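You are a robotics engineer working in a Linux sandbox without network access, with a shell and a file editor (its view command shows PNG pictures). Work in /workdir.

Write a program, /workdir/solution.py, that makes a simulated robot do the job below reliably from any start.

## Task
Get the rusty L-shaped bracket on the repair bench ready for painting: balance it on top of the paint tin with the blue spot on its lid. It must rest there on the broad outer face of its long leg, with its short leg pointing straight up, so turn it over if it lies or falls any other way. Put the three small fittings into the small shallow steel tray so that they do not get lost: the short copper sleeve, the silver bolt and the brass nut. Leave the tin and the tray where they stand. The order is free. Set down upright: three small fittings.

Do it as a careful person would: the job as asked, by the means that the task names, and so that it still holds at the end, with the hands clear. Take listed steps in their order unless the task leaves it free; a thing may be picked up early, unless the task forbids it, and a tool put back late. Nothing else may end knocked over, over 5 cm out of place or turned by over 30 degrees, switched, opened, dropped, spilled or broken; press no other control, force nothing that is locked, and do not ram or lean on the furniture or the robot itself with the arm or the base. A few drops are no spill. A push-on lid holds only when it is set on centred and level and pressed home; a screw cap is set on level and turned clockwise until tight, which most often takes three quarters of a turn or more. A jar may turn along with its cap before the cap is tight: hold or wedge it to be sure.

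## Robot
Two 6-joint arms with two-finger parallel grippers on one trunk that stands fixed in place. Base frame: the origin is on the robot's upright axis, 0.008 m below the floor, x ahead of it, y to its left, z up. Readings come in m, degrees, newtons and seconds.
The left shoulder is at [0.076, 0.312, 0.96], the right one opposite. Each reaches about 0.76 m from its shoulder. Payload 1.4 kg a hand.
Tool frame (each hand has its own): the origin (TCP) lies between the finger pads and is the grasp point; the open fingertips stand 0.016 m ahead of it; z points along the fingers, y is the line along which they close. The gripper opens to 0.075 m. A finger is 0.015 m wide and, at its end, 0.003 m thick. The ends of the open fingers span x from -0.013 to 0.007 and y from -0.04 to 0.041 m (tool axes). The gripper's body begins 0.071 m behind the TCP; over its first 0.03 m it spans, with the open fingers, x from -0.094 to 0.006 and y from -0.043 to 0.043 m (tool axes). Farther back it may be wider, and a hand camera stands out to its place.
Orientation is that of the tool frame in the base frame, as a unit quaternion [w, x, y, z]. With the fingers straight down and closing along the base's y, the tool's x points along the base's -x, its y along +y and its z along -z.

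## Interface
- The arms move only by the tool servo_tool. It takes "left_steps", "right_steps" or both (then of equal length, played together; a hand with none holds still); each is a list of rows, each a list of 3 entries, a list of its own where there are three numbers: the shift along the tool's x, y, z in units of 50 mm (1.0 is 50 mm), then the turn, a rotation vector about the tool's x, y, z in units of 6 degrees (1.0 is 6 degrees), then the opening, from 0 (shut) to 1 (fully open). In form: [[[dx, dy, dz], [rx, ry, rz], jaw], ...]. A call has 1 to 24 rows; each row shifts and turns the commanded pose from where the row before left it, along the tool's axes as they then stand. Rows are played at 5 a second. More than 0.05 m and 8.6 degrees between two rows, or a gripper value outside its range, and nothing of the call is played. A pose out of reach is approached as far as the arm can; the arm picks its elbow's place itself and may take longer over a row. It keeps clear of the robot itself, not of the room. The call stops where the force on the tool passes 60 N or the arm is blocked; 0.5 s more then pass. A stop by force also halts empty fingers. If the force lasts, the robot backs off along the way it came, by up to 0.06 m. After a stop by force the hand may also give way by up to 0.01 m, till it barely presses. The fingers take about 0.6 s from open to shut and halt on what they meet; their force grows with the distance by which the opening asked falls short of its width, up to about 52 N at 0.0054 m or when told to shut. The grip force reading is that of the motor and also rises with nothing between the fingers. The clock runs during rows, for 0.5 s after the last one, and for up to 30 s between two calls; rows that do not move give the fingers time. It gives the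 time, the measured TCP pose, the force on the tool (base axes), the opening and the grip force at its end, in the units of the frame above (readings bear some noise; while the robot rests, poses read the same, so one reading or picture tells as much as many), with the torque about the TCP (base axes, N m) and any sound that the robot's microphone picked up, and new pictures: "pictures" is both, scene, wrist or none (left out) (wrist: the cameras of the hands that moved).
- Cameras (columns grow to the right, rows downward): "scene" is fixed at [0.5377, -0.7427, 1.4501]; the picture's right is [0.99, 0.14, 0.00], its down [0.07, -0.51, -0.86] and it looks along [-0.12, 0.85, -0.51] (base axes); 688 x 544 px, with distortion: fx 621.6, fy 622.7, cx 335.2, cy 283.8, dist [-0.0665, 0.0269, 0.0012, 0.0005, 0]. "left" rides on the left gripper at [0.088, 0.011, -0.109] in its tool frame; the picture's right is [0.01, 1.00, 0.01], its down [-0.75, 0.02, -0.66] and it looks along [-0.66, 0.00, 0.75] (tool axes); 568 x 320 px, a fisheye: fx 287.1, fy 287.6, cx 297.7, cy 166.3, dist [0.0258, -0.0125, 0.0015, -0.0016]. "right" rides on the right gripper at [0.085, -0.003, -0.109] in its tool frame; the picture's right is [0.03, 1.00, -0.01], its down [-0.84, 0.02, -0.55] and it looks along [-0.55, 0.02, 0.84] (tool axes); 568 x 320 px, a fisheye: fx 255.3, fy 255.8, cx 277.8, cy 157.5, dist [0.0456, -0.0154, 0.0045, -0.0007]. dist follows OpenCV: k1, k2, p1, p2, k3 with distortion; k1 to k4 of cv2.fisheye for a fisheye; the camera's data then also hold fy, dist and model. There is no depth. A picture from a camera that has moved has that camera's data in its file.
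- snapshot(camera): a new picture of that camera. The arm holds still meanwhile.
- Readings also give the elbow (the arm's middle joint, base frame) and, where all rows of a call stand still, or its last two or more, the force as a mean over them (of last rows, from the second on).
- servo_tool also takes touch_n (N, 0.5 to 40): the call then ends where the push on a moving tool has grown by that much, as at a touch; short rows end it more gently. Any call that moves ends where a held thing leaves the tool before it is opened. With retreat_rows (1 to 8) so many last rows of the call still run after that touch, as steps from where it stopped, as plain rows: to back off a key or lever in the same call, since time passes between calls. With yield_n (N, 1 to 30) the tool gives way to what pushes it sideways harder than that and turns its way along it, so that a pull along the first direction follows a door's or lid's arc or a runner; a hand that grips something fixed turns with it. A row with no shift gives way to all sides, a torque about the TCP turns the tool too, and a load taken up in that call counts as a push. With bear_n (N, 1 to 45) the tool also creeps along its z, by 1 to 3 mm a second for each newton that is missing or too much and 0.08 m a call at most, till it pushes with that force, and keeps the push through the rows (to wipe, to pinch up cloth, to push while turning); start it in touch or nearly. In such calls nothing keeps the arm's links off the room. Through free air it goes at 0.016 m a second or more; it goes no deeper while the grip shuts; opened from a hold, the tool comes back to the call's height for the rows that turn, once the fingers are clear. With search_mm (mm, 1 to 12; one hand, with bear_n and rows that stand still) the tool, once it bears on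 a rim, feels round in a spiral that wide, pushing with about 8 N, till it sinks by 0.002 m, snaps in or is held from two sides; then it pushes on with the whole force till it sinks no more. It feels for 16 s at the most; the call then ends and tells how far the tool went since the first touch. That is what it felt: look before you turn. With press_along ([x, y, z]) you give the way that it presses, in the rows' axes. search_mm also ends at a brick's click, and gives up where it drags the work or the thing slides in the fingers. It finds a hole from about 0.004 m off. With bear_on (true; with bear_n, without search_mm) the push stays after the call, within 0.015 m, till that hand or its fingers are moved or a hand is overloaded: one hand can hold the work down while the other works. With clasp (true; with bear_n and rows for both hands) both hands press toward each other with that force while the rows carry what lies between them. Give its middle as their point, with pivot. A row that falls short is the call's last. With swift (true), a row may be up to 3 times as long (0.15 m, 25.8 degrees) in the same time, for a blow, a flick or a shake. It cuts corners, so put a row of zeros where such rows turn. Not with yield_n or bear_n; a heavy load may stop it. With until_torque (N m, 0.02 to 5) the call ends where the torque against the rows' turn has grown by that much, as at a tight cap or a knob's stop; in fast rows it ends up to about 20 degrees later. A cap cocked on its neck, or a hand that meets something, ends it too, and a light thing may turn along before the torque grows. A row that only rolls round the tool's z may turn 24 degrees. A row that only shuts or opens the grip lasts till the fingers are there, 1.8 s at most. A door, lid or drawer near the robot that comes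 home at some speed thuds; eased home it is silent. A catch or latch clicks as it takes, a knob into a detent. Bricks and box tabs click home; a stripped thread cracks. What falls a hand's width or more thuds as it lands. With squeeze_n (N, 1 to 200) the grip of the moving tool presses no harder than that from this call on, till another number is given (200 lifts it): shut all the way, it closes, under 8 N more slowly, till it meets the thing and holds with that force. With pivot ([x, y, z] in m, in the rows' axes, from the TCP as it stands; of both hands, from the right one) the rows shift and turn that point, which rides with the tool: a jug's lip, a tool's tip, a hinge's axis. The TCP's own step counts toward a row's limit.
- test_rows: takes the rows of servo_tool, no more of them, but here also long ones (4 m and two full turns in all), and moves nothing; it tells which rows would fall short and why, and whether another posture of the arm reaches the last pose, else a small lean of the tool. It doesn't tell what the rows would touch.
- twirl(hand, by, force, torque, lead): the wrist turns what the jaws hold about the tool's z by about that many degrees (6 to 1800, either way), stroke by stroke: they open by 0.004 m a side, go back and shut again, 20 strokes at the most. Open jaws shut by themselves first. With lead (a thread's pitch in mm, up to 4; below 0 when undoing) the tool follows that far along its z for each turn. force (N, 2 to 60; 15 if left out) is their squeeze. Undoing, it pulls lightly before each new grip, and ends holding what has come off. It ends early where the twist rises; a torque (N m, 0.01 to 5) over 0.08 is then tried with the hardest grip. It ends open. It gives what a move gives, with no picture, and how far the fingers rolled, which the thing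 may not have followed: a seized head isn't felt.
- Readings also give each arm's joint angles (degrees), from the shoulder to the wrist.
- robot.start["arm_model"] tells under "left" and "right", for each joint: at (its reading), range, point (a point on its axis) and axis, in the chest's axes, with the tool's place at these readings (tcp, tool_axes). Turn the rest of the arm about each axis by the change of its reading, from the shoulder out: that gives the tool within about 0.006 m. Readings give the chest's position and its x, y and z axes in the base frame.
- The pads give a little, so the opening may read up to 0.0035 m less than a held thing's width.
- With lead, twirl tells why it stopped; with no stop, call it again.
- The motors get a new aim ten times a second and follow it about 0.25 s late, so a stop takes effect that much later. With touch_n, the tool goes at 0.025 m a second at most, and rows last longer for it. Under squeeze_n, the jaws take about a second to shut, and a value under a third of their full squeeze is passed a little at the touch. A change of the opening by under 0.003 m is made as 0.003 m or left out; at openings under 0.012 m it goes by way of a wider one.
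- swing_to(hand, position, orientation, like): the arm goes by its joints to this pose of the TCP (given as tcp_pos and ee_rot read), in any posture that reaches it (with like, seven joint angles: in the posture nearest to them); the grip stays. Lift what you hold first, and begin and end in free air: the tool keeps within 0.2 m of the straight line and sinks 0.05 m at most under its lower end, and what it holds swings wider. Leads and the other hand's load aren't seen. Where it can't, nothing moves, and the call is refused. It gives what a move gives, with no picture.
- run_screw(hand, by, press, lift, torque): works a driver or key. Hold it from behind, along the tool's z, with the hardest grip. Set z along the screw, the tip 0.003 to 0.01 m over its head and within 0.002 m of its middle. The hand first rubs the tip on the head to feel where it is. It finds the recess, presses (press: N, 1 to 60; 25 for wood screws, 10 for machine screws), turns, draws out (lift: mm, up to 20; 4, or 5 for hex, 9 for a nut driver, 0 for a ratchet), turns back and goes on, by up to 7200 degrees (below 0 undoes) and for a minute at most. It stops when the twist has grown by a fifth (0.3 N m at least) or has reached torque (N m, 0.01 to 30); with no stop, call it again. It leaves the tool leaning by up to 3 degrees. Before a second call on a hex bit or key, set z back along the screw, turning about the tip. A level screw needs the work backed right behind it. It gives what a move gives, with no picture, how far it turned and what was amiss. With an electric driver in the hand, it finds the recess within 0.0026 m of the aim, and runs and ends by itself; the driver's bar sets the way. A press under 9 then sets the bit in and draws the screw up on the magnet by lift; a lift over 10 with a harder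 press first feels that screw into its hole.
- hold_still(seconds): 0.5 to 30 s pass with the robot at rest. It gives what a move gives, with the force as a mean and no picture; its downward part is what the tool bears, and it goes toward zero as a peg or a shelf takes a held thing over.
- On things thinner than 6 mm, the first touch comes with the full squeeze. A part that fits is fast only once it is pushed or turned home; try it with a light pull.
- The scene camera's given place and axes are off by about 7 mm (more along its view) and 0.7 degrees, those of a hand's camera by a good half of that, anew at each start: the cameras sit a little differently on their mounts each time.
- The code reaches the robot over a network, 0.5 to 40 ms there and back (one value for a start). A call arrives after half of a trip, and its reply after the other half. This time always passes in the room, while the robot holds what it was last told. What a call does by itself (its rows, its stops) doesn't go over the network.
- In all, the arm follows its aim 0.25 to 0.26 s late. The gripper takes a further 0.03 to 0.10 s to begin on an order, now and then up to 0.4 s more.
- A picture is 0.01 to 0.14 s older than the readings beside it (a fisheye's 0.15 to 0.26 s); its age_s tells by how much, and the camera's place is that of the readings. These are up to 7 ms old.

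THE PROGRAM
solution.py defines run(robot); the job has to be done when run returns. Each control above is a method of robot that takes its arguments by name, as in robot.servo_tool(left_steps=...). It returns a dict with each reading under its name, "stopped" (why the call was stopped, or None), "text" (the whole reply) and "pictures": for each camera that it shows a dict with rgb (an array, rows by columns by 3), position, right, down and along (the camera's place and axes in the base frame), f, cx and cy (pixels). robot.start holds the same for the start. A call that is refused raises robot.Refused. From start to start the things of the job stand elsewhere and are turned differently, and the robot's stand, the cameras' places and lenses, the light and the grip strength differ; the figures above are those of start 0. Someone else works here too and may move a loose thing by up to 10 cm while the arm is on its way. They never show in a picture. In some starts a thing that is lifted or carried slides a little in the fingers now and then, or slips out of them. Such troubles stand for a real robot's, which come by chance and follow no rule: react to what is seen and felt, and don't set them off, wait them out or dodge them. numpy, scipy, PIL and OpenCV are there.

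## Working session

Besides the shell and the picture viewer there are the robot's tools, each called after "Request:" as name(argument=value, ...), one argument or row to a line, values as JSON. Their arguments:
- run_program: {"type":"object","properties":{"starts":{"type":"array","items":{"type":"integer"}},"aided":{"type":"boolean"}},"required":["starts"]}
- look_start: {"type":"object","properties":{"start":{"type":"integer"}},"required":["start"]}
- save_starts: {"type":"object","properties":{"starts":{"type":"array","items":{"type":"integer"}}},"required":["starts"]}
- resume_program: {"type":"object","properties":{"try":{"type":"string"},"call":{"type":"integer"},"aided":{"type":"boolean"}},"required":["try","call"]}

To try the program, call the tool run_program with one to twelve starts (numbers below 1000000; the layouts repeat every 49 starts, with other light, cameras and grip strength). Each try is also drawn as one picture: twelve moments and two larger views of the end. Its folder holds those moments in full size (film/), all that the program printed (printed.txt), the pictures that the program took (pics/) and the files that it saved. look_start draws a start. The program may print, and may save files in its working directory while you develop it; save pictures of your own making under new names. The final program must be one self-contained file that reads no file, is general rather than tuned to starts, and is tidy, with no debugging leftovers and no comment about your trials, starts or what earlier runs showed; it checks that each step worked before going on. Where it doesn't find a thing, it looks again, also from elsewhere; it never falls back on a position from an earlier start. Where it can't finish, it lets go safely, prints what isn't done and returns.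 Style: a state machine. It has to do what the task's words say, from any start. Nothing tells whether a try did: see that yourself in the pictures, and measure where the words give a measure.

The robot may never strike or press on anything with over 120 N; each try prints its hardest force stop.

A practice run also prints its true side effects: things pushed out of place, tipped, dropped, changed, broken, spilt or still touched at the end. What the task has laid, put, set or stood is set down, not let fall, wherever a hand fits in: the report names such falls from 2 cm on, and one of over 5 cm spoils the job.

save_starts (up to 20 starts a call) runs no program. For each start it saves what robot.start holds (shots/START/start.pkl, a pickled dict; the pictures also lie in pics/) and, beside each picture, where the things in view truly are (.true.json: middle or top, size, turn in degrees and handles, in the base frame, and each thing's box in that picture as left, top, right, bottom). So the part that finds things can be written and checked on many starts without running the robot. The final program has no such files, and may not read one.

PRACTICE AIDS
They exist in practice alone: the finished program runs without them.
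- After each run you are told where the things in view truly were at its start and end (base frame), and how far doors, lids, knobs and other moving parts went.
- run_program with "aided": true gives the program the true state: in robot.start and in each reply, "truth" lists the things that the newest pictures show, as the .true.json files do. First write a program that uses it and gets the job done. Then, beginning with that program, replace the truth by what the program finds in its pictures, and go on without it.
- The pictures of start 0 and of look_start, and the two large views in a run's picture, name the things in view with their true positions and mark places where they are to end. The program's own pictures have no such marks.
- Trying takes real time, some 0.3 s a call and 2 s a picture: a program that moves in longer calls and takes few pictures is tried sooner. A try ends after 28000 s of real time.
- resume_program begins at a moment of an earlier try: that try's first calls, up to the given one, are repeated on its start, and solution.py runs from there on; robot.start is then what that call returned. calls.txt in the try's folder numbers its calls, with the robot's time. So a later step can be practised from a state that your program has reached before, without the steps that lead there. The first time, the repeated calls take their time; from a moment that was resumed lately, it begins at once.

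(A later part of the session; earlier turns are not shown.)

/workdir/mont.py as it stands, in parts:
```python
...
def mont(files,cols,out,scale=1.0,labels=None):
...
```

Request:
run_program(
  starts=[98,99,100,101,102,103,106],
)

```text
start 98: the program ran to its end; ended at 567 s after 258 calls; force stops 0; side effects: none; picture: runs/028_start98/film.png
truly, at the start (base frame, m): rusty bracket middle [0.501, -0.231, 0.938], turned -104.0 degrees; bedroom paint tin middle [0.621, -0.143, 0.969], turned 164.0 degrees; large bolt middle [0.654, 0.139, 0.914], turned 21.0 degrees; drip tray top [0.45, 0.078, 0.912], turned -11.0 degrees; large brass nut middle [0.559, 0.24, 0.913], turned 140.0 degrees; large coupling middle [0.669, 0.108, 0.92], turned -108.0 degrees; expired card middle [0.481, 0.535, 0.961], turned -31.0 degrees; expired card middle [0.493, 0.556, 0.961], turned -31.0 degrees; expired card middle [0.506, 0.577, 0.961], turned -31.0 degrees; card stand middle [0.501, 0.569, 0.923], turned -31.0 degrees; expired card middle [0.522, 0.603, 0.961], turned -31.0 degrees; drip tray middle [0.45, 0.078, 0.915], turned -11.0 degrees; wire wheel middle [0.638, -0.505, 1.058], turned to 0.0 degrees (shut 0.0, open 360.0); wire wheel switch middle [0.562, -0.657, 0.953], turned to -0.0 degrees (shut 0.0, open 50.0)
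truly, at the end (base frame, m): rusty bracket middle [0.628, -0.153, 1.06], turned -58.0 degrees; bedroom paint tin middle [0.621, -0.143, 0.969], turned 164.0 degrees; large bolt middle [0.452, 0.072, 0.918], turned -101.0 degrees; drip tray top [0.452, 0.076, 0.912], turned -11.0 degrees; large brass nut middle [0.428, 0.079, 0.917], turned 139.0 degrees; large coupling middle [0.485, 0.061, 0.924], turned -130.0 degrees; expired card middle [0.481, 0.535, 0.961], turned -31.0 degrees; expired card middle [0.493, 0.556, 0.961], turned -31.0 degrees; expired card middle [0.506, 0.577, 0.961], turned -31.0 degrees; card stand middle [0.501, 0.569, 0.923], turned -31.0 degrees; expired card middle [0.522, 0.603, 0.961], turned -31.0 degrees; wire wheel middle [0.638, -0.505, 1.058], turned to 0.0 degrees (shut 0.0, open 360.0); wire wheel switch middle [0.562, -0.657, 0.953], turned to -0.0 degrees (shut 0.0, open 50.0); shredder switch middle [0.688, 0.556, 1.066], turned to 0.0 degrees (shut 0.0, open 50.0); paint shaker door middle [0.686, 0.259, 1.113], turned to 0.0 degrees (shut 0.0, open 110.0)
truly, parts that move: wire wheel turns from 0 (shut) to 360 (open) degrees: 0 at the start, 0 to 0 on the way, 0 at the end; wire wheel switch turns from 0 (shut) to 50 (open) degrees: -0 at the start, -0 to -0 on the way, -0 at the end; shredder switch turns from 0 (shut) to 50 (open) degrees: 0 at the start, 0 to 0 on the way, 0 at the end; paint shaker door turns from 0 (shut) to 110 (open) degrees: 0 at the start, 0 to 0 on the way, 0 at the end; paint shaker start button slides from 0 (shut) to 4 (open) mm: -0 at the start, -0 to -0 on the way, -0 at the end; ultrasonic cleaner start button slides from 0 (shut) to 4 (open) mm: -0 at the start, -0 to -0 on the way,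 -0 at the end; paint shaker clamp slides from 0 (shut) to 36 (open) mm: 0 at the start, 0 to 0 on the way, 0 at the end; paint shaker cradle turns from -12 (shut) to 12 (open) degrees: 0 at the start, 0 to 0 on the way, 0 at the end
Done: the bracket rests on the tin and the fittings are in the tray.

start 99: the program ran to its end; ended at 640 s after 274 calls; force stops 0; side effects: none; picture: runs/028_start99/film.png
truly, at the start (base frame, m): rusty bracket middle [0.441, -0.149, 0.923], turned -72.0 degrees; bedroom paint tin middle [0.481, 0.05, 0.954], turned -82.0 degrees; large bolt middle [0.481, 0.438, 0.899], turned 141.0 degrees; drip tray top [0.489, 0.237, 0.897], turned -5.0 degrees; large brass nut middle [0.622, 0.189, 0.898], turned 101.0 degrees; large coupling middle [0.58, 0.436, 0.905], turned 161.0 degrees; drip tray middle [0.489, 0.237, 0.9], turned -5.0 degrees; expired card middle [0.59, 0.562, 0.946], turned -146.0 degrees; card stand middle [0.568, 0.595, 0.908], turned -146.0 degrees; expired card middle [0.573, 0.588, 0.946], turned -146.0 degrees; expired card middle [0.559, 0.608, 0.946], turned -146.0 degrees; wire wheel middle [0.623, -0.497, 1.043], turned to 0.0 degrees (shut 0.0, open 360.0); expired card middle [0.545, 0.628, 0.946], turned -146.0 degrees; wire wheel switch middle [0.539, -0.644, 0.938], turned to -0.0 degrees (shut 0.0, open 50.0); paint shaker start button middle [0.713, 0.19, 0.943], slid to -0.0 (shut 0.0, open 0.004)
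truly, at the end (base frame, m): rusty bracket middle [0.495, 0.044, 1.045], turned -16.0 degrees; bedroom paint tin middle [0.481, 0.05, 0.954], turned -82.0 degrees; large bolt middle [0.49, 0.237, 0.903], turned 101.0 degrees; drip tray top [0.489, 0.238, 0.897], turned -4.0 degrees; large brass nut middle [0.518, 0.241, 0.902], turned 115.0 degrees; large coupling middle [0.467, 0.238, 0.909], turned 127.0 degrees; wire wheel middle [0.623, -0.497, 1.043], turned to 0.0 degrees (shut 0.0, open 360.0); wire wheel switch middle [0.539, -0.644, 0.938], turned to -0.0 degrees (shut 0.0, open 50.0); expired card middle [0.545, 0.628, 0.946], turned -146.0 degrees; expired card middle [0.559, 0.608, 0.946], turned -146.0 degrees; expired card middle [0.573, 0.588, 0.946], turned -146.0 degrees; expired card middle [0.59, 0.562, 0.946], turned -146.0 degrees; drip tray middle [0.489, 0.238, 0.9], turned -4.0 degrees; card stand middle [0.568, 0.595, 0.908], turned -146.0 degrees
truly, parts that move: wire wheel turns from 0 (shut) to 360 (open) degrees: 0 at the start, 0 to 0 on the way, 0 at the end; wire wheel switch turns from 0 (shut) to 50 (open) degrees: -0 at the start, -0 to -0 on the way, -0 at the end; paint shaker start button slides from 0 (shut) to 4 (open) mm: -0 at the start, -0 to -0 on the way, -0 at the end; paint shaker door turns from 0 (shut) to 110 (open) degrees: 0 at the start, 0 to 0 on the way, 0 at the end; shredder switch turns from 0 (shut) to 50 (open) degrees: 0 at the start, 0 to 0 on the way, 0 at the end; ultrasonic cleaner start button slides from 0 (shut) to 4 (open) mm: -0 at the start, -0 to -0 on the way, -0 at the end; paint shaker clamp slides from 0 (shut) to 36 (open) mm: 0 at the start, 0 to 0 on the way, 0 at the end; paint shaker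 cradle turns from -12 (shut) to 12 (open) degrees: 0 at the start, 0 to 0 on the way, 0 at the end
Done: the bracket rests on the tin and the fittings are in the tray.

start 100: the program ran to its end; ended at 572 s after 260 calls; force stops 0; side effects: none; picture: runs/028_start100/film.png
truly, at the start (base frame, m): rusty bracket middle [0.471, -0.401, 0.923], turned -121.0 degrees; bedroom paint tin middle [0.535, -0.232, 0.954], turned -87.0 degrees; large bolt middle [0.394, 0.097, 0.899], turned -119.0 degrees; drip tray top [0.365, -0.096, 0.897], turned 135.0 degrees; large brass nut middle [0.475, -0.116, 0.898], turned -15.0 degrees; large coupling middle [0.506, 0.017, 0.906], turned -137.0 degrees; wire wheel middle [0.533, -0.544, 1.043], turned to 0.0 degrees (shut 0.0, open 360.0); wire wheel switch middle [0.438, -0.684, 0.938], turned to -0.0 degrees (shut 0.0, open 50.0); expired card middle [0.518, 0.596, 0.946], turned -82.0 degrees; paint shaker door middle [0.679, 0.208, 1.098], turned to 0.0 degrees (shut 0.0, open 110.0); expired card middle [0.543, 0.6, 0.946], turned -82.0 degrees; expired card middle [0.567, 0.603, 0.946], turned -82.0 degrees; drip tray middle [0.365, -0.096, 0.9], turned 135.0 degrees; card stand middle [0.558, 0.602, 0.908], turned -82.0 degrees; paint shaker start button middle [0.677, 0.134, 0.943], slid to -0.0 (shut 0.0, open 0.004); expired card middle [0.597, 0.607, 0.946], turned -82.0 degrees
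truly, at the end (base frame, m): rusty bracket middle [0.542, -0.242, 1.045], turned -75.0 degrees; bedroom paint tin middle [0.535, -0.232, 0.954], turned -87.0 degrees; large bolt middle [0.364, -0.098, 0.903], turned -135.0 degrees; drip tray top [0.365, -0.097, 0.897], turned 135.0 degrees; large brass nut middle [0.348, -0.078, 0.902], turned -119.0 degrees; large coupling middle [0.383, -0.114, 0.91], turned 134.0 degrees; wire wheel middle [0.533, -0.544, 1.043], turned to 0.0 degrees (shut 0.0, open 360.0); wire wheel switch middle [0.438, -0.684, 0.938], turned to -0.0 degrees (shut 0.0, open 50.0); drip tray middle [0.365, -0.097, 0.9], turned 135.0 degrees
truly, parts that move: wire wheel turns from 0 (shut) to 360 (open) degrees: 0 at the start, 0 to 0 on the way, 0 at the end; wire wheel switch turns from 0 (shut) to 50 (open) degrees: -0 at the start, -0 to -0 on the way, -0 at the end; paint shaker door turns from 0 (shut) to 110 (open) degrees: 0 at the start, 0 to 0 on the way, 0 at the end; paint shaker start button slides from 0 (shut) to 4 (open) mm: -0 at the start, -0 to -0 on the way, -0 at the end; shredder switch turns from 0 (shut) to 50 (open) degrees: 0 at the start, 0 to 0 on the way, 0 at the end; ultrasonic cleaner start button slides from 0 (shut) to 4 (open) mm: -0 at the start, -0 to -0 on the way, -0 at the end; sunflower seed drawer slides from 0 (shut) to 120 (open) mm: 0 at the start, 0 to 0 on the way, 0 at the end; paint shaker clamp slides from 0 (shut) to 36 (open) mm: 0 at the start, 0 to 0 on the way, 0 at the end
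Done: the bracket rests on the tin and the fittings are in the tray.

start 101: the program ran to its end; ended at 671 s after 279 calls; force stops 0; side effects: none; picture: runs/028_start101/film.png
truly, at the start (base frame, m): rusty bracket middle [0.399, -0.3, 0.927], turned -132.0 degrees; bedroom paint tin middle [0.387, -0.123, 0.958], turned -149.0 degrees; large bolt middle [0.509, 0.173, 0.903], turned -161.0 degrees; drip tray top [0.383, 0.047, 0.901], turned -115.0 degrees; large brass nut middle [0.496, 0.327, 0.902], turned 53.0 degrees; large coupling middle [0.575, 0.175, 0.909], turned 138.0 degrees; drip tray middle [0.383, 0.047, 0.904], turned -115.0 degrees; wire wheel middle [0.543, -0.556, 1.047], turned to 0.0 degrees (shut 0.0, open 360.0); wire wheel switch middle [0.45, -0.697, 0.942], turned to -0.0 degrees (shut 0.0, open 50.0); expired card middle [0.525, 0.538, 0.95], turned -130.0 degrees; expired card middle [0.506, 0.554, 0.95], turned -130.0 degrees; expired card middle [0.544, 0.523, 0.95], turned -130.0 degrees; expired card middle [0.568, 0.503, 0.95], turned -130.0 degrees; card stand middle [0.537, 0.528, 0.912], turned -130.0 degrees; paint shaker door middle [0.677, 0.199, 1.102], turned to 0.0 degrees (shut 0.0, open 110.0); paint shaker start button middle [0.676, 0.124, 0.947], slid to -0.0 (shut 0.0, open 0.004)
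truly, at the end (base frame, m): rusty bracket middle [0.376, -0.13, 1.049], turned -153.0 degrees; bedroom paint tin middle [0.387, -0.123, 0.958], turned -149.0 degrees; large bolt middle [0.385, 0.042, 0.907], turned 155.0 degrees; drip tray top [0.384, 0.044, 0.901], turned -115.0 degrees; large brass nut middle [0.374, 0.021, 0.905], turned -85.0 degrees; large coupling middle [0.392, 0.065, 0.913], turned 20.0 degrees; wire wheel middle [0.543, -0.556, 1.047], turned to 0.0 degrees (shut 0.0, open 360.0); expired card middle [0.525, 0.538, 0.95], turned -130.0 degrees; expired card middle [0.544, 0.523, 0.95], turned -130.0 degrees; expired card middle [0.568, 0.503, 0.95], turned -130.0 degrees; card stand middle [0.537, 0.528, 0.912], turned -130.0 degrees; wire wheel switch middle [0.45, -0.697, 0.942], turned to -0.0 degrees (shut 0.0, open 50.0); shredder switch middle [0.713, 0.494, 1.055], turned to 0.0 degrees (shut 0.0, open 50.0); paint shaker door middle [0.677, 0.199, 1.102], turned to 0.0 degrees (shut 0.0, open 110.0)
truly, parts that move: wire wheel turns from 0 (shut) to 360 (open) degrees: 0 at the start, 0 to 0 on the way, 0 at the end; wire wheel switch turns from 0 (shut) to 50 (open) degrees: -0 at the start, -0 to -0 on the way, -0 at the end; paint shaker door turns from 0 (shut) to 110 (open) degrees: 0 at the start, 0 to 0 on the way, 0 at the end; paint shaker start button slides from 0 (shut) to 4 (open) mm: -0 at the start, -0 to -0 on the way, -0 at the end; shredder switch turns from 0 (shut) to 50 (open) degrees: 0 at the start, 0 to 0 on the way, 0 at the end; ultrasonic cleaner start button slides from 0 (shut) to 4 (open) mm: -0 at the start, -0 to -0 on the way, -0 at the end; spare washers drawer slides from 0 (shut) to 112 (open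) mm: 0 at the start, 0 to 0 on the way, 0 at the end; paint shaker clamp slides from 0 (shut) to 36 (open) mm: 0 at the start, 0 to 0 on the way, 0 at the end
APPROACH: the copper sleeve is not where it was
Done: the bracket rests on the tin and the fittings are in the tray.

start 102: the program ran to its end; ended at 722 s after 316 calls; force stops 0; side effects: none; picture: runs/028_start102/film.png
truly, at the start (base frame, m): rusty bracket middle [0.413, -0.239, 0.929], turned 75.0 degrees; bedroom paint tin middle [0.587, -0.197, 0.96], turned -32.0 degrees; large bolt middle [0.588, -0.075, 0.905], turned -169.0 degrees; drip tray top [0.416, -0.078, 0.902], turned 33.0 degrees; large brass nut middle [0.387, 0.226, 0.903], turned 102.0 degrees; large coupling middle [0.671, 0.101, 0.91], turned 176.0 degrees; expired card middle [0.514, 0.354, 0.952], turned -108.0 degrees; expired card middle [0.537, 0.346, 0.952], turned -108.0 degrees; expired card middle [0.561, 0.339, 0.952], turned -108.0 degrees; card stand middle [0.552, 0.341, 0.914], turned -108.0 degrees; expired card middle [0.59, 0.329, 0.952], turned -108.0 degrees; shredder switch middle [0.717, 0.27, 1.057], turned to 0.0 degrees (shut 0.0, open 50.0); drip tray middle [0.416, -0.078, 0.905], turned 33.0 degrees; wire wheel middle [0.531, -0.777, 1.049], turned to 0.0 degrees (shut 0.0, open 360.0); ultrasonic cleaner start button middle [0.665, -0.429, 0.939], slid to -0.0 (shut 0.0, open 0.004)
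truly, at the end (base frame, m): rusty bracket middle [0.586, -0.182, 1.051], turned 97.0 degrees; bedroom paint tin middle [0.587, -0.197, 0.96], turned -32.0 degrees; large bolt middle [0.415, -0.076, 0.908], turned 154.0 degrees; drip tray top [0.417, -0.077, 0.902], turned 33.0 degrees; large brass nut middle [0.435, -0.058, 0.907], turned 94.0 degrees; large coupling middle [0.397, -0.091, 0.914], turned -164.0 degrees; expired card middle [0.514, 0.354, 0.952], turned -108.0 degrees; expired card middle [0.537, 0.346, 0.952], turned -108.0 degrees; expired card middle [0.561, 0.339, 0.952], turned -108.0 degrees; card stand middle [0.552, 0.341, 0.914], turned -108.0 degrees; expired card middle [0.59, 0.329, 0.952], turned -108.0 degrees; wire wheel middle [0.531, -0.777, 1.049], turned to 0.0 degrees (shut 0.0, open 360.0); ultrasonic cleaner start button middle [0.665, -0.429, 0.939], slid to -0.0 (shut 0.0, open 0.004)
truly, parts that move: shredder switch turns from 0 (shut) to 50 (open) degrees: 0 at the start, 0 to 0 on the way, 0 at the end; wire wheel turns from 0 (shut) to 360 (open) degrees: 0 at the start, 0 to 0 on the way, 0 at the end; ultrasonic cleaner start button slides from 0 (shut) to 4 (open) mm: -0 at the start, -0 to -0 on the way, -0 at the end; paint shaker door turns from 0 (shut) to 110 (open) degrees: 0 at the start, 0 to 0 on the way, 0 at the end; paint shaker start button slides from 0 (shut) to 4 (open) mm: -0 at the start, -0 to -0 on the way, -0 at the end; paint shaker clamp slides from 0 (shut) to 36 (open) mm: 0 at the start, 0 to 0 on the way, 0 at the end; paint shaker cradle turns from -12 (shut) to 12 (open) degrees: 0 at the start, 0 to 0 on the way, 0 at the end; wire wheel switch turns from 0 (shut) to 50 (open) degrees: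 -0 at the start, -0 to -0 on the way, -0 at the end
APPROACH: the silver bolt is not where it was
Done: the bracket rests on the tin and the fittings are in the tray.

start 103: the program ran to its end; ended at 593 s after 274 calls; force stops 0; side effects: none; picture: runs/028_start103/film.png
truly, at the start (base frame, m): rusty bracket middle [0.655, -0.366, 0.921], turned -61.0 degrees; bedroom paint tin middle [0.638, -0.149, 0.952], turned -131.0 degrees; large bolt middle [0.603, -0.012, 0.897], turned 10.0 degrees; drip tray top [0.548, 0.077, 0.895], turned -119.0 degrees; large brass nut middle [0.605, 0.213, 0.895], turned -164.0 degrees; large coupling middle [0.656, 0.178, 0.903], turned -160.0 degrees; drip tray middle [0.548, 0.077, 0.898], turned -119.0 degrees; expired card middle [0.583, 0.563, 0.944], turned -74.0 degrees; expired card middle [0.606, 0.57, 0.944], turned -74.0 degrees; card stand middle [0.621, 0.574, 0.906], turned -74.0 degrees; wire wheel middle [0.594, -0.566, 1.041], turned to 0.0 degrees (shut 0.0, open 360.0); ultrasonic cleaner start button middle [0.724, -0.217, 0.931], slid to -0.0 (shut 0.0, open 0.004); expired card middle [0.63, 0.576, 0.944], turned -74.0 degrees
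truly, at the end (base frame, m): rusty bracket middle [0.647, -0.161, 1.043], turned -59.0 degrees; bedroom paint tin middle [0.638, -0.149, 0.952], turned -131.0 degrees; large bolt middle [0.539, 0.049, 0.901], turned -45.0 degrees; drip tray top [0.548, 0.077, 0.895], turned -119.0 degrees; large brass nut middle [0.557, 0.07, 0.899], turned 151.0 degrees; large coupling middle [0.553, 0.098, 0.907], turned 178.0 degrees; wire wheel middle [0.594, -0.566, 1.041], turned to 0.0 degrees (shut 0.0, open 360.0); expired card middle [0.583, 0.563, 0.944], turned -74.0 degrees; wire wheel switch middle [0.5, -0.707, 0.936], turned to -0.0 degrees (shut 0.0, open 50.0); expired card middle [0.606, 0.57, 0.944], turned -74.0 degrees; expired card middle [0.63, 0.576, 0.944], turned -74.0 degrees; card stand middle [0.621, 0.574, 0.906], turned -74.0 degrees; expired card middle [0.659, 0.585, 0.944], turned -74.0 degrees
truly, parts that move: wire wheel turns from 0 (shut) to 360 (open) degrees: 0 at the start, 0 to 0 on the way, 0 at the end; ultrasonic cleaner start button slides from 0 (shut) to 4 (open) mm: -0 at the start, -0 to -0 on the way, -0 at the end; paint shaker door turns from 0 (shut) to 110 (open) degrees: 0 at the start, 0 to 0 on the way, 0 at the end; paint shaker start button slides from 0 (shut) to 4 (open) mm: -0 at the start, -0 to -0 on the way, -0 at the end; wire wheel switch turns from 0 (shut) to 50 (open) degrees: -0 at the start, -0 to -0 on the way, -0 at the end; shredder switch turns from 0 (shut) to 50 (open) degrees: 0 at the start, 0 to 0 on the way, 0 at the end; paint shaker clamp slides from 0 (shut) to 36 (open) mm: 0 at the start, 0 to 0 on the way, 0 at the end; paint shaker cradle turns from -12 (shut) to 12 (open) degrees: 0 at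 the start, 0 to 0 on the way, 0 at the end
Done: the bracket rests on the tin and the fittings are in the tray.

start 106: the program ran to its end; ended at 693 s after 290 calls; force stops 0; side effects: none; picture: runs/028_start106/film.png
truly, at the start (base frame, m): rusty bracket middle [0.054, -0.798, 0.935], turned 82.0 degrees; bedroom paint tin middle [0.25, -0.752, 0.966], turned -142.0 degrees; large bolt middle [0.447, -0.631, 0.911], turned -157.0 degrees; drip tray top [0.276, -0.554, 0.909], turned 24.0 degrees; large brass nut middle [0.474, -0.345, 0.91], turned -95.0 degrees; large coupling middle [0.493, -0.596, 0.917], turned 89.0 degrees; drip tray middle [0.276, -0.554, 0.912], turned 24.0 degrees; expired card middle [0.649, -0.281, 0.958], turned -94.0 degrees; expired card middle [0.674, -0.282, 0.958], turned -94.0 degrees; card stand middle [0.689, -0.284, 0.92], turned -94.0 degrees; expired card middle [0.698, -0.284, 0.958], turned -94.0 degrees; expired card middle [0.729, -0.287, 0.958], turned -94.0 degrees; paint shaker start button middle [0.455, -0.662, 0.955], slid to -0.0 (shut 0.0, open 0.004)
truly, at the end (base frame, m): rusty bracket middle [0.245, -0.741, 1.057], turned 112.0 degrees; bedroom paint tin middle [0.25, -0.752, 0.966], turned -142.0 degrees; large bolt middle [0.269, -0.576, 0.915], turned -165.0 degrees; drip tray top [0.277, -0.555, 0.909], turned 24.0 degrees; large brass nut middle [0.273, -0.546, 0.914], turned -126.0 degrees; large coupling middle [0.31, -0.551, 0.921], turned 126.0 degrees; drip tray middle [0.277, -0.555, 0.912], turned 24.0 degrees; paint shaker door middle [0.51, -0.612, 1.11], turned to 0.0 degrees (shut 0.0, open 110.0); paint shaker start button middle [0.455,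 -0.662, 0.955], slid to -0.0 (shut 0.0, open 0.004); paint shaker clamp middle [0.586, -0.705, 1.185], slid to 0.0 (shut 0.0, open 0.036); expired card middle [0.649, -0.281, 0.958], turned -94.0 degrees; paint shaker cradle middle [0.622, -0.746, 1.068], turned to 0.0 degrees (shut -12.0, open 12.0)
truly, parts that move: paint shaker start button slides from 0 (shut) to 4 (open) mm: -0 at the start, -0 to -0 on the way, -0 at the end; paint shaker door turns from 0 (shut) to 110 (open) degrees: 0 at the start, 0 to 0 on the way, 0 at the end; paint shaker clamp slides from 0 (shut) to 36 (open) mm: 0 at the start, 0 to 0 on the way, 0 at the end; paint shaker cradle turns from -12 (shut) to 12 (open) degrees: 0 at the start, 0 to 0 on the way, 0 at the end; shredder switch turns from 0 (shut) to 50 (open) degrees: 0 at the start, 0 to 0 on the way, 0 at the end; ultrasonic cleaner start button slides from 0 (shut) to 4 (open) mm: -0 at the start, -0 to -0 on the way, -0 at the end; wire wheel turns from 0 (shut) to 360 (open) degrees: 0 at the start, 0 to 0 on the way, 0 at the end; wire wheel switch turns from 0 (shut) to 50 (open) degrees: -0 at the start, -0 to -0 on the way, -0 at the end
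APPROACH: the copper sleeve is not where it was
Done: the bracket rests on the tin and the fittings are in the tray.
```

```bash
cd /workdir; ls runs/028_start98 runs/028_start98/film; ls runs/028_start98/pics | tail -6; python -c "
import cv2;print(cv2.imread('runs/028_start98/film.png').shape)"; cat mont.py
```

```text
runs/028_start98:
calls.txt
film
film.png
pics
printed.txt
solution.py

runs/028_start98/film:
00_0s.png
01_24s.png
02_42s.png
03_78s.png
04_104s.png
05_152s.png
06_198s.png
07_234s.png
08_312s.png
09_392s.png
10_468s.png
11_567s.png
292_right.json
292_right.png
294_right.json
294_right.png
296_right.json
296_right.png
(1000, 1280, 3)
import cv2,numpy as np,sys
def mont(files,cols,out,scale=1.0,labels=None):
    ims=[]
    for i,f in enumerate(files):
        im=cv2.imread(f) if isinstance(f,str) else f.copy()
        if scale!=1: im=cv2.resize(im,None,fx=scale,fy=scale,interpolation=cv2.INTER_AREA if scale<1 else cv2.INTER_CUBIC)
        if labels: cv2.putText(im,str(labels[i]),(4,16),0,0.55,(0,255,255),2)
        ims.append(im)
    H=max(i.shape[0] for i in ims); W=max(i.shape[1] for i in ims)
    rows=(len(ims)+cols-1)//cols
    o=np.zeros((rows*H,cols*W,3),np.uint8)
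    for k,im in enumerate(ims):
        r,c=divmod(k,cols); o[r*H:r*H+im.shape[0],c*W:c*W+im.shape[1]]=im
    cv2.imwrite(out,o)
if __name__=='__main__':
    for k in range(0,49,6):
        ss=list(range(k,min(k+6,54)))
        mont([f'shots/{s}/pics/000_scene.png' for s in ss],3,f'v/sc{k}.png',1.0,ss)
```

View /workdir/runs/028_start98/film.png

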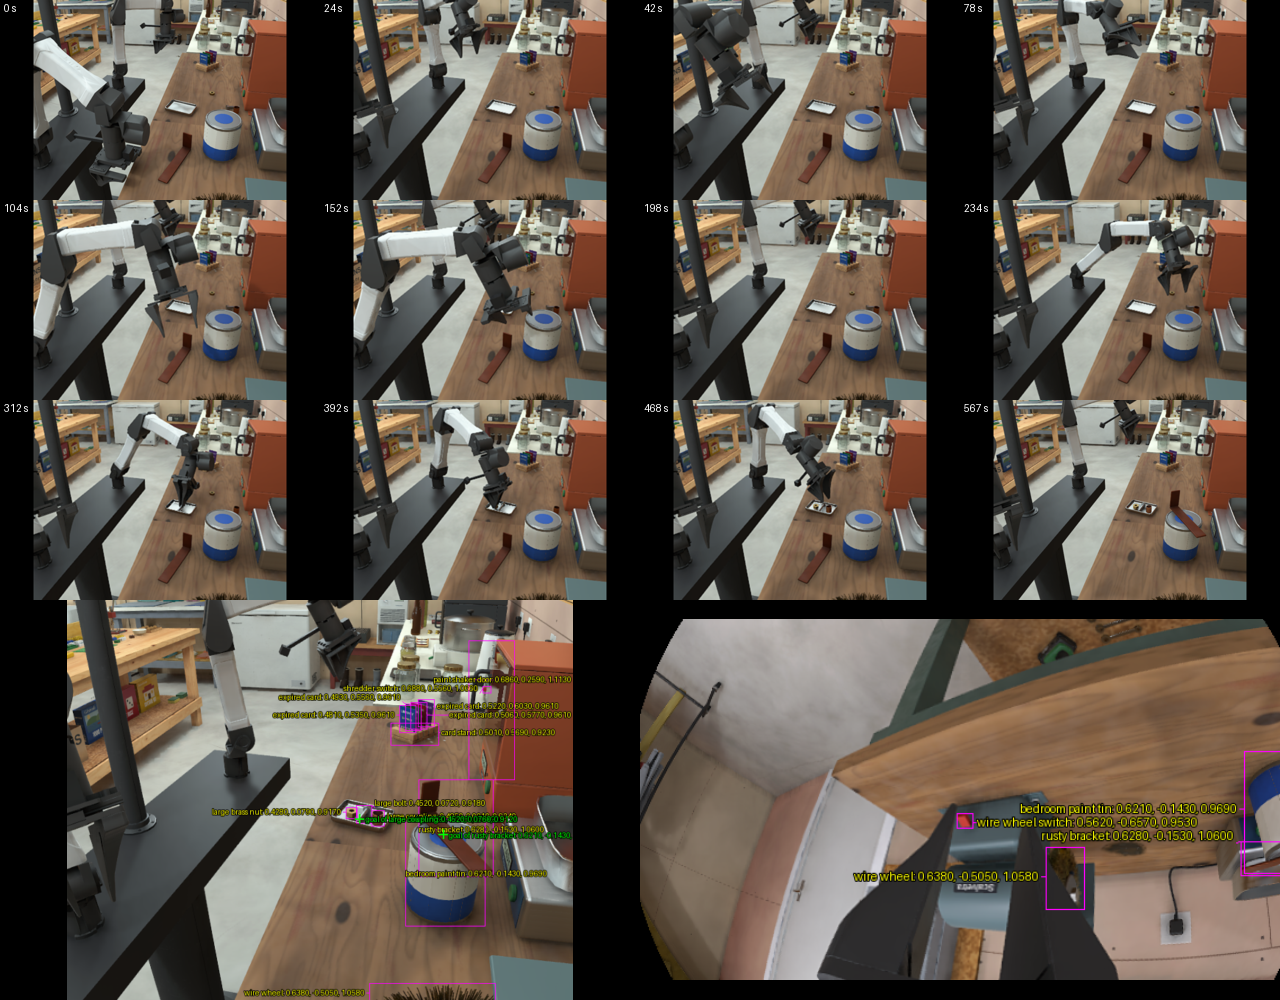

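```bash
cd /workdir && cat > ends.py <<'E'
"""ends.py RUN: last film frame + last hand picture of each try"""
import glob,sys,cv2,numpy as np
from mont import mont
ims=[];lb=[]
for r in sorted(sum([glob.glob(f'runs/{a}*') for a in sys.argv[1:]],[])):
    a=cv2.imread(sorted(glob.glob(r+'/film/*.png'))[-1]);b=cv2.imread(sorted(glob.glob(r+'/pics/*.png'),key=lambda f:int(f.split('/')[-1].split('_')[0]))[-1])[::-1,::-1]
    a=a[100:,200:];a=cv2.resize(a,None,fx=240/len(a),fy=240/len(a),interpolation=cv2.INTER_AREA);b=cv2.resize(b,None,fx=.75,fy=.75,interpolation=cv2.INTER_AREA)
    ims.append(np.hstack([a,b]));lb.append(r[5:])
mont(ims,2,'v/a.png',1,lb)
E
python ends.py 028
```

```text
(no output)
```

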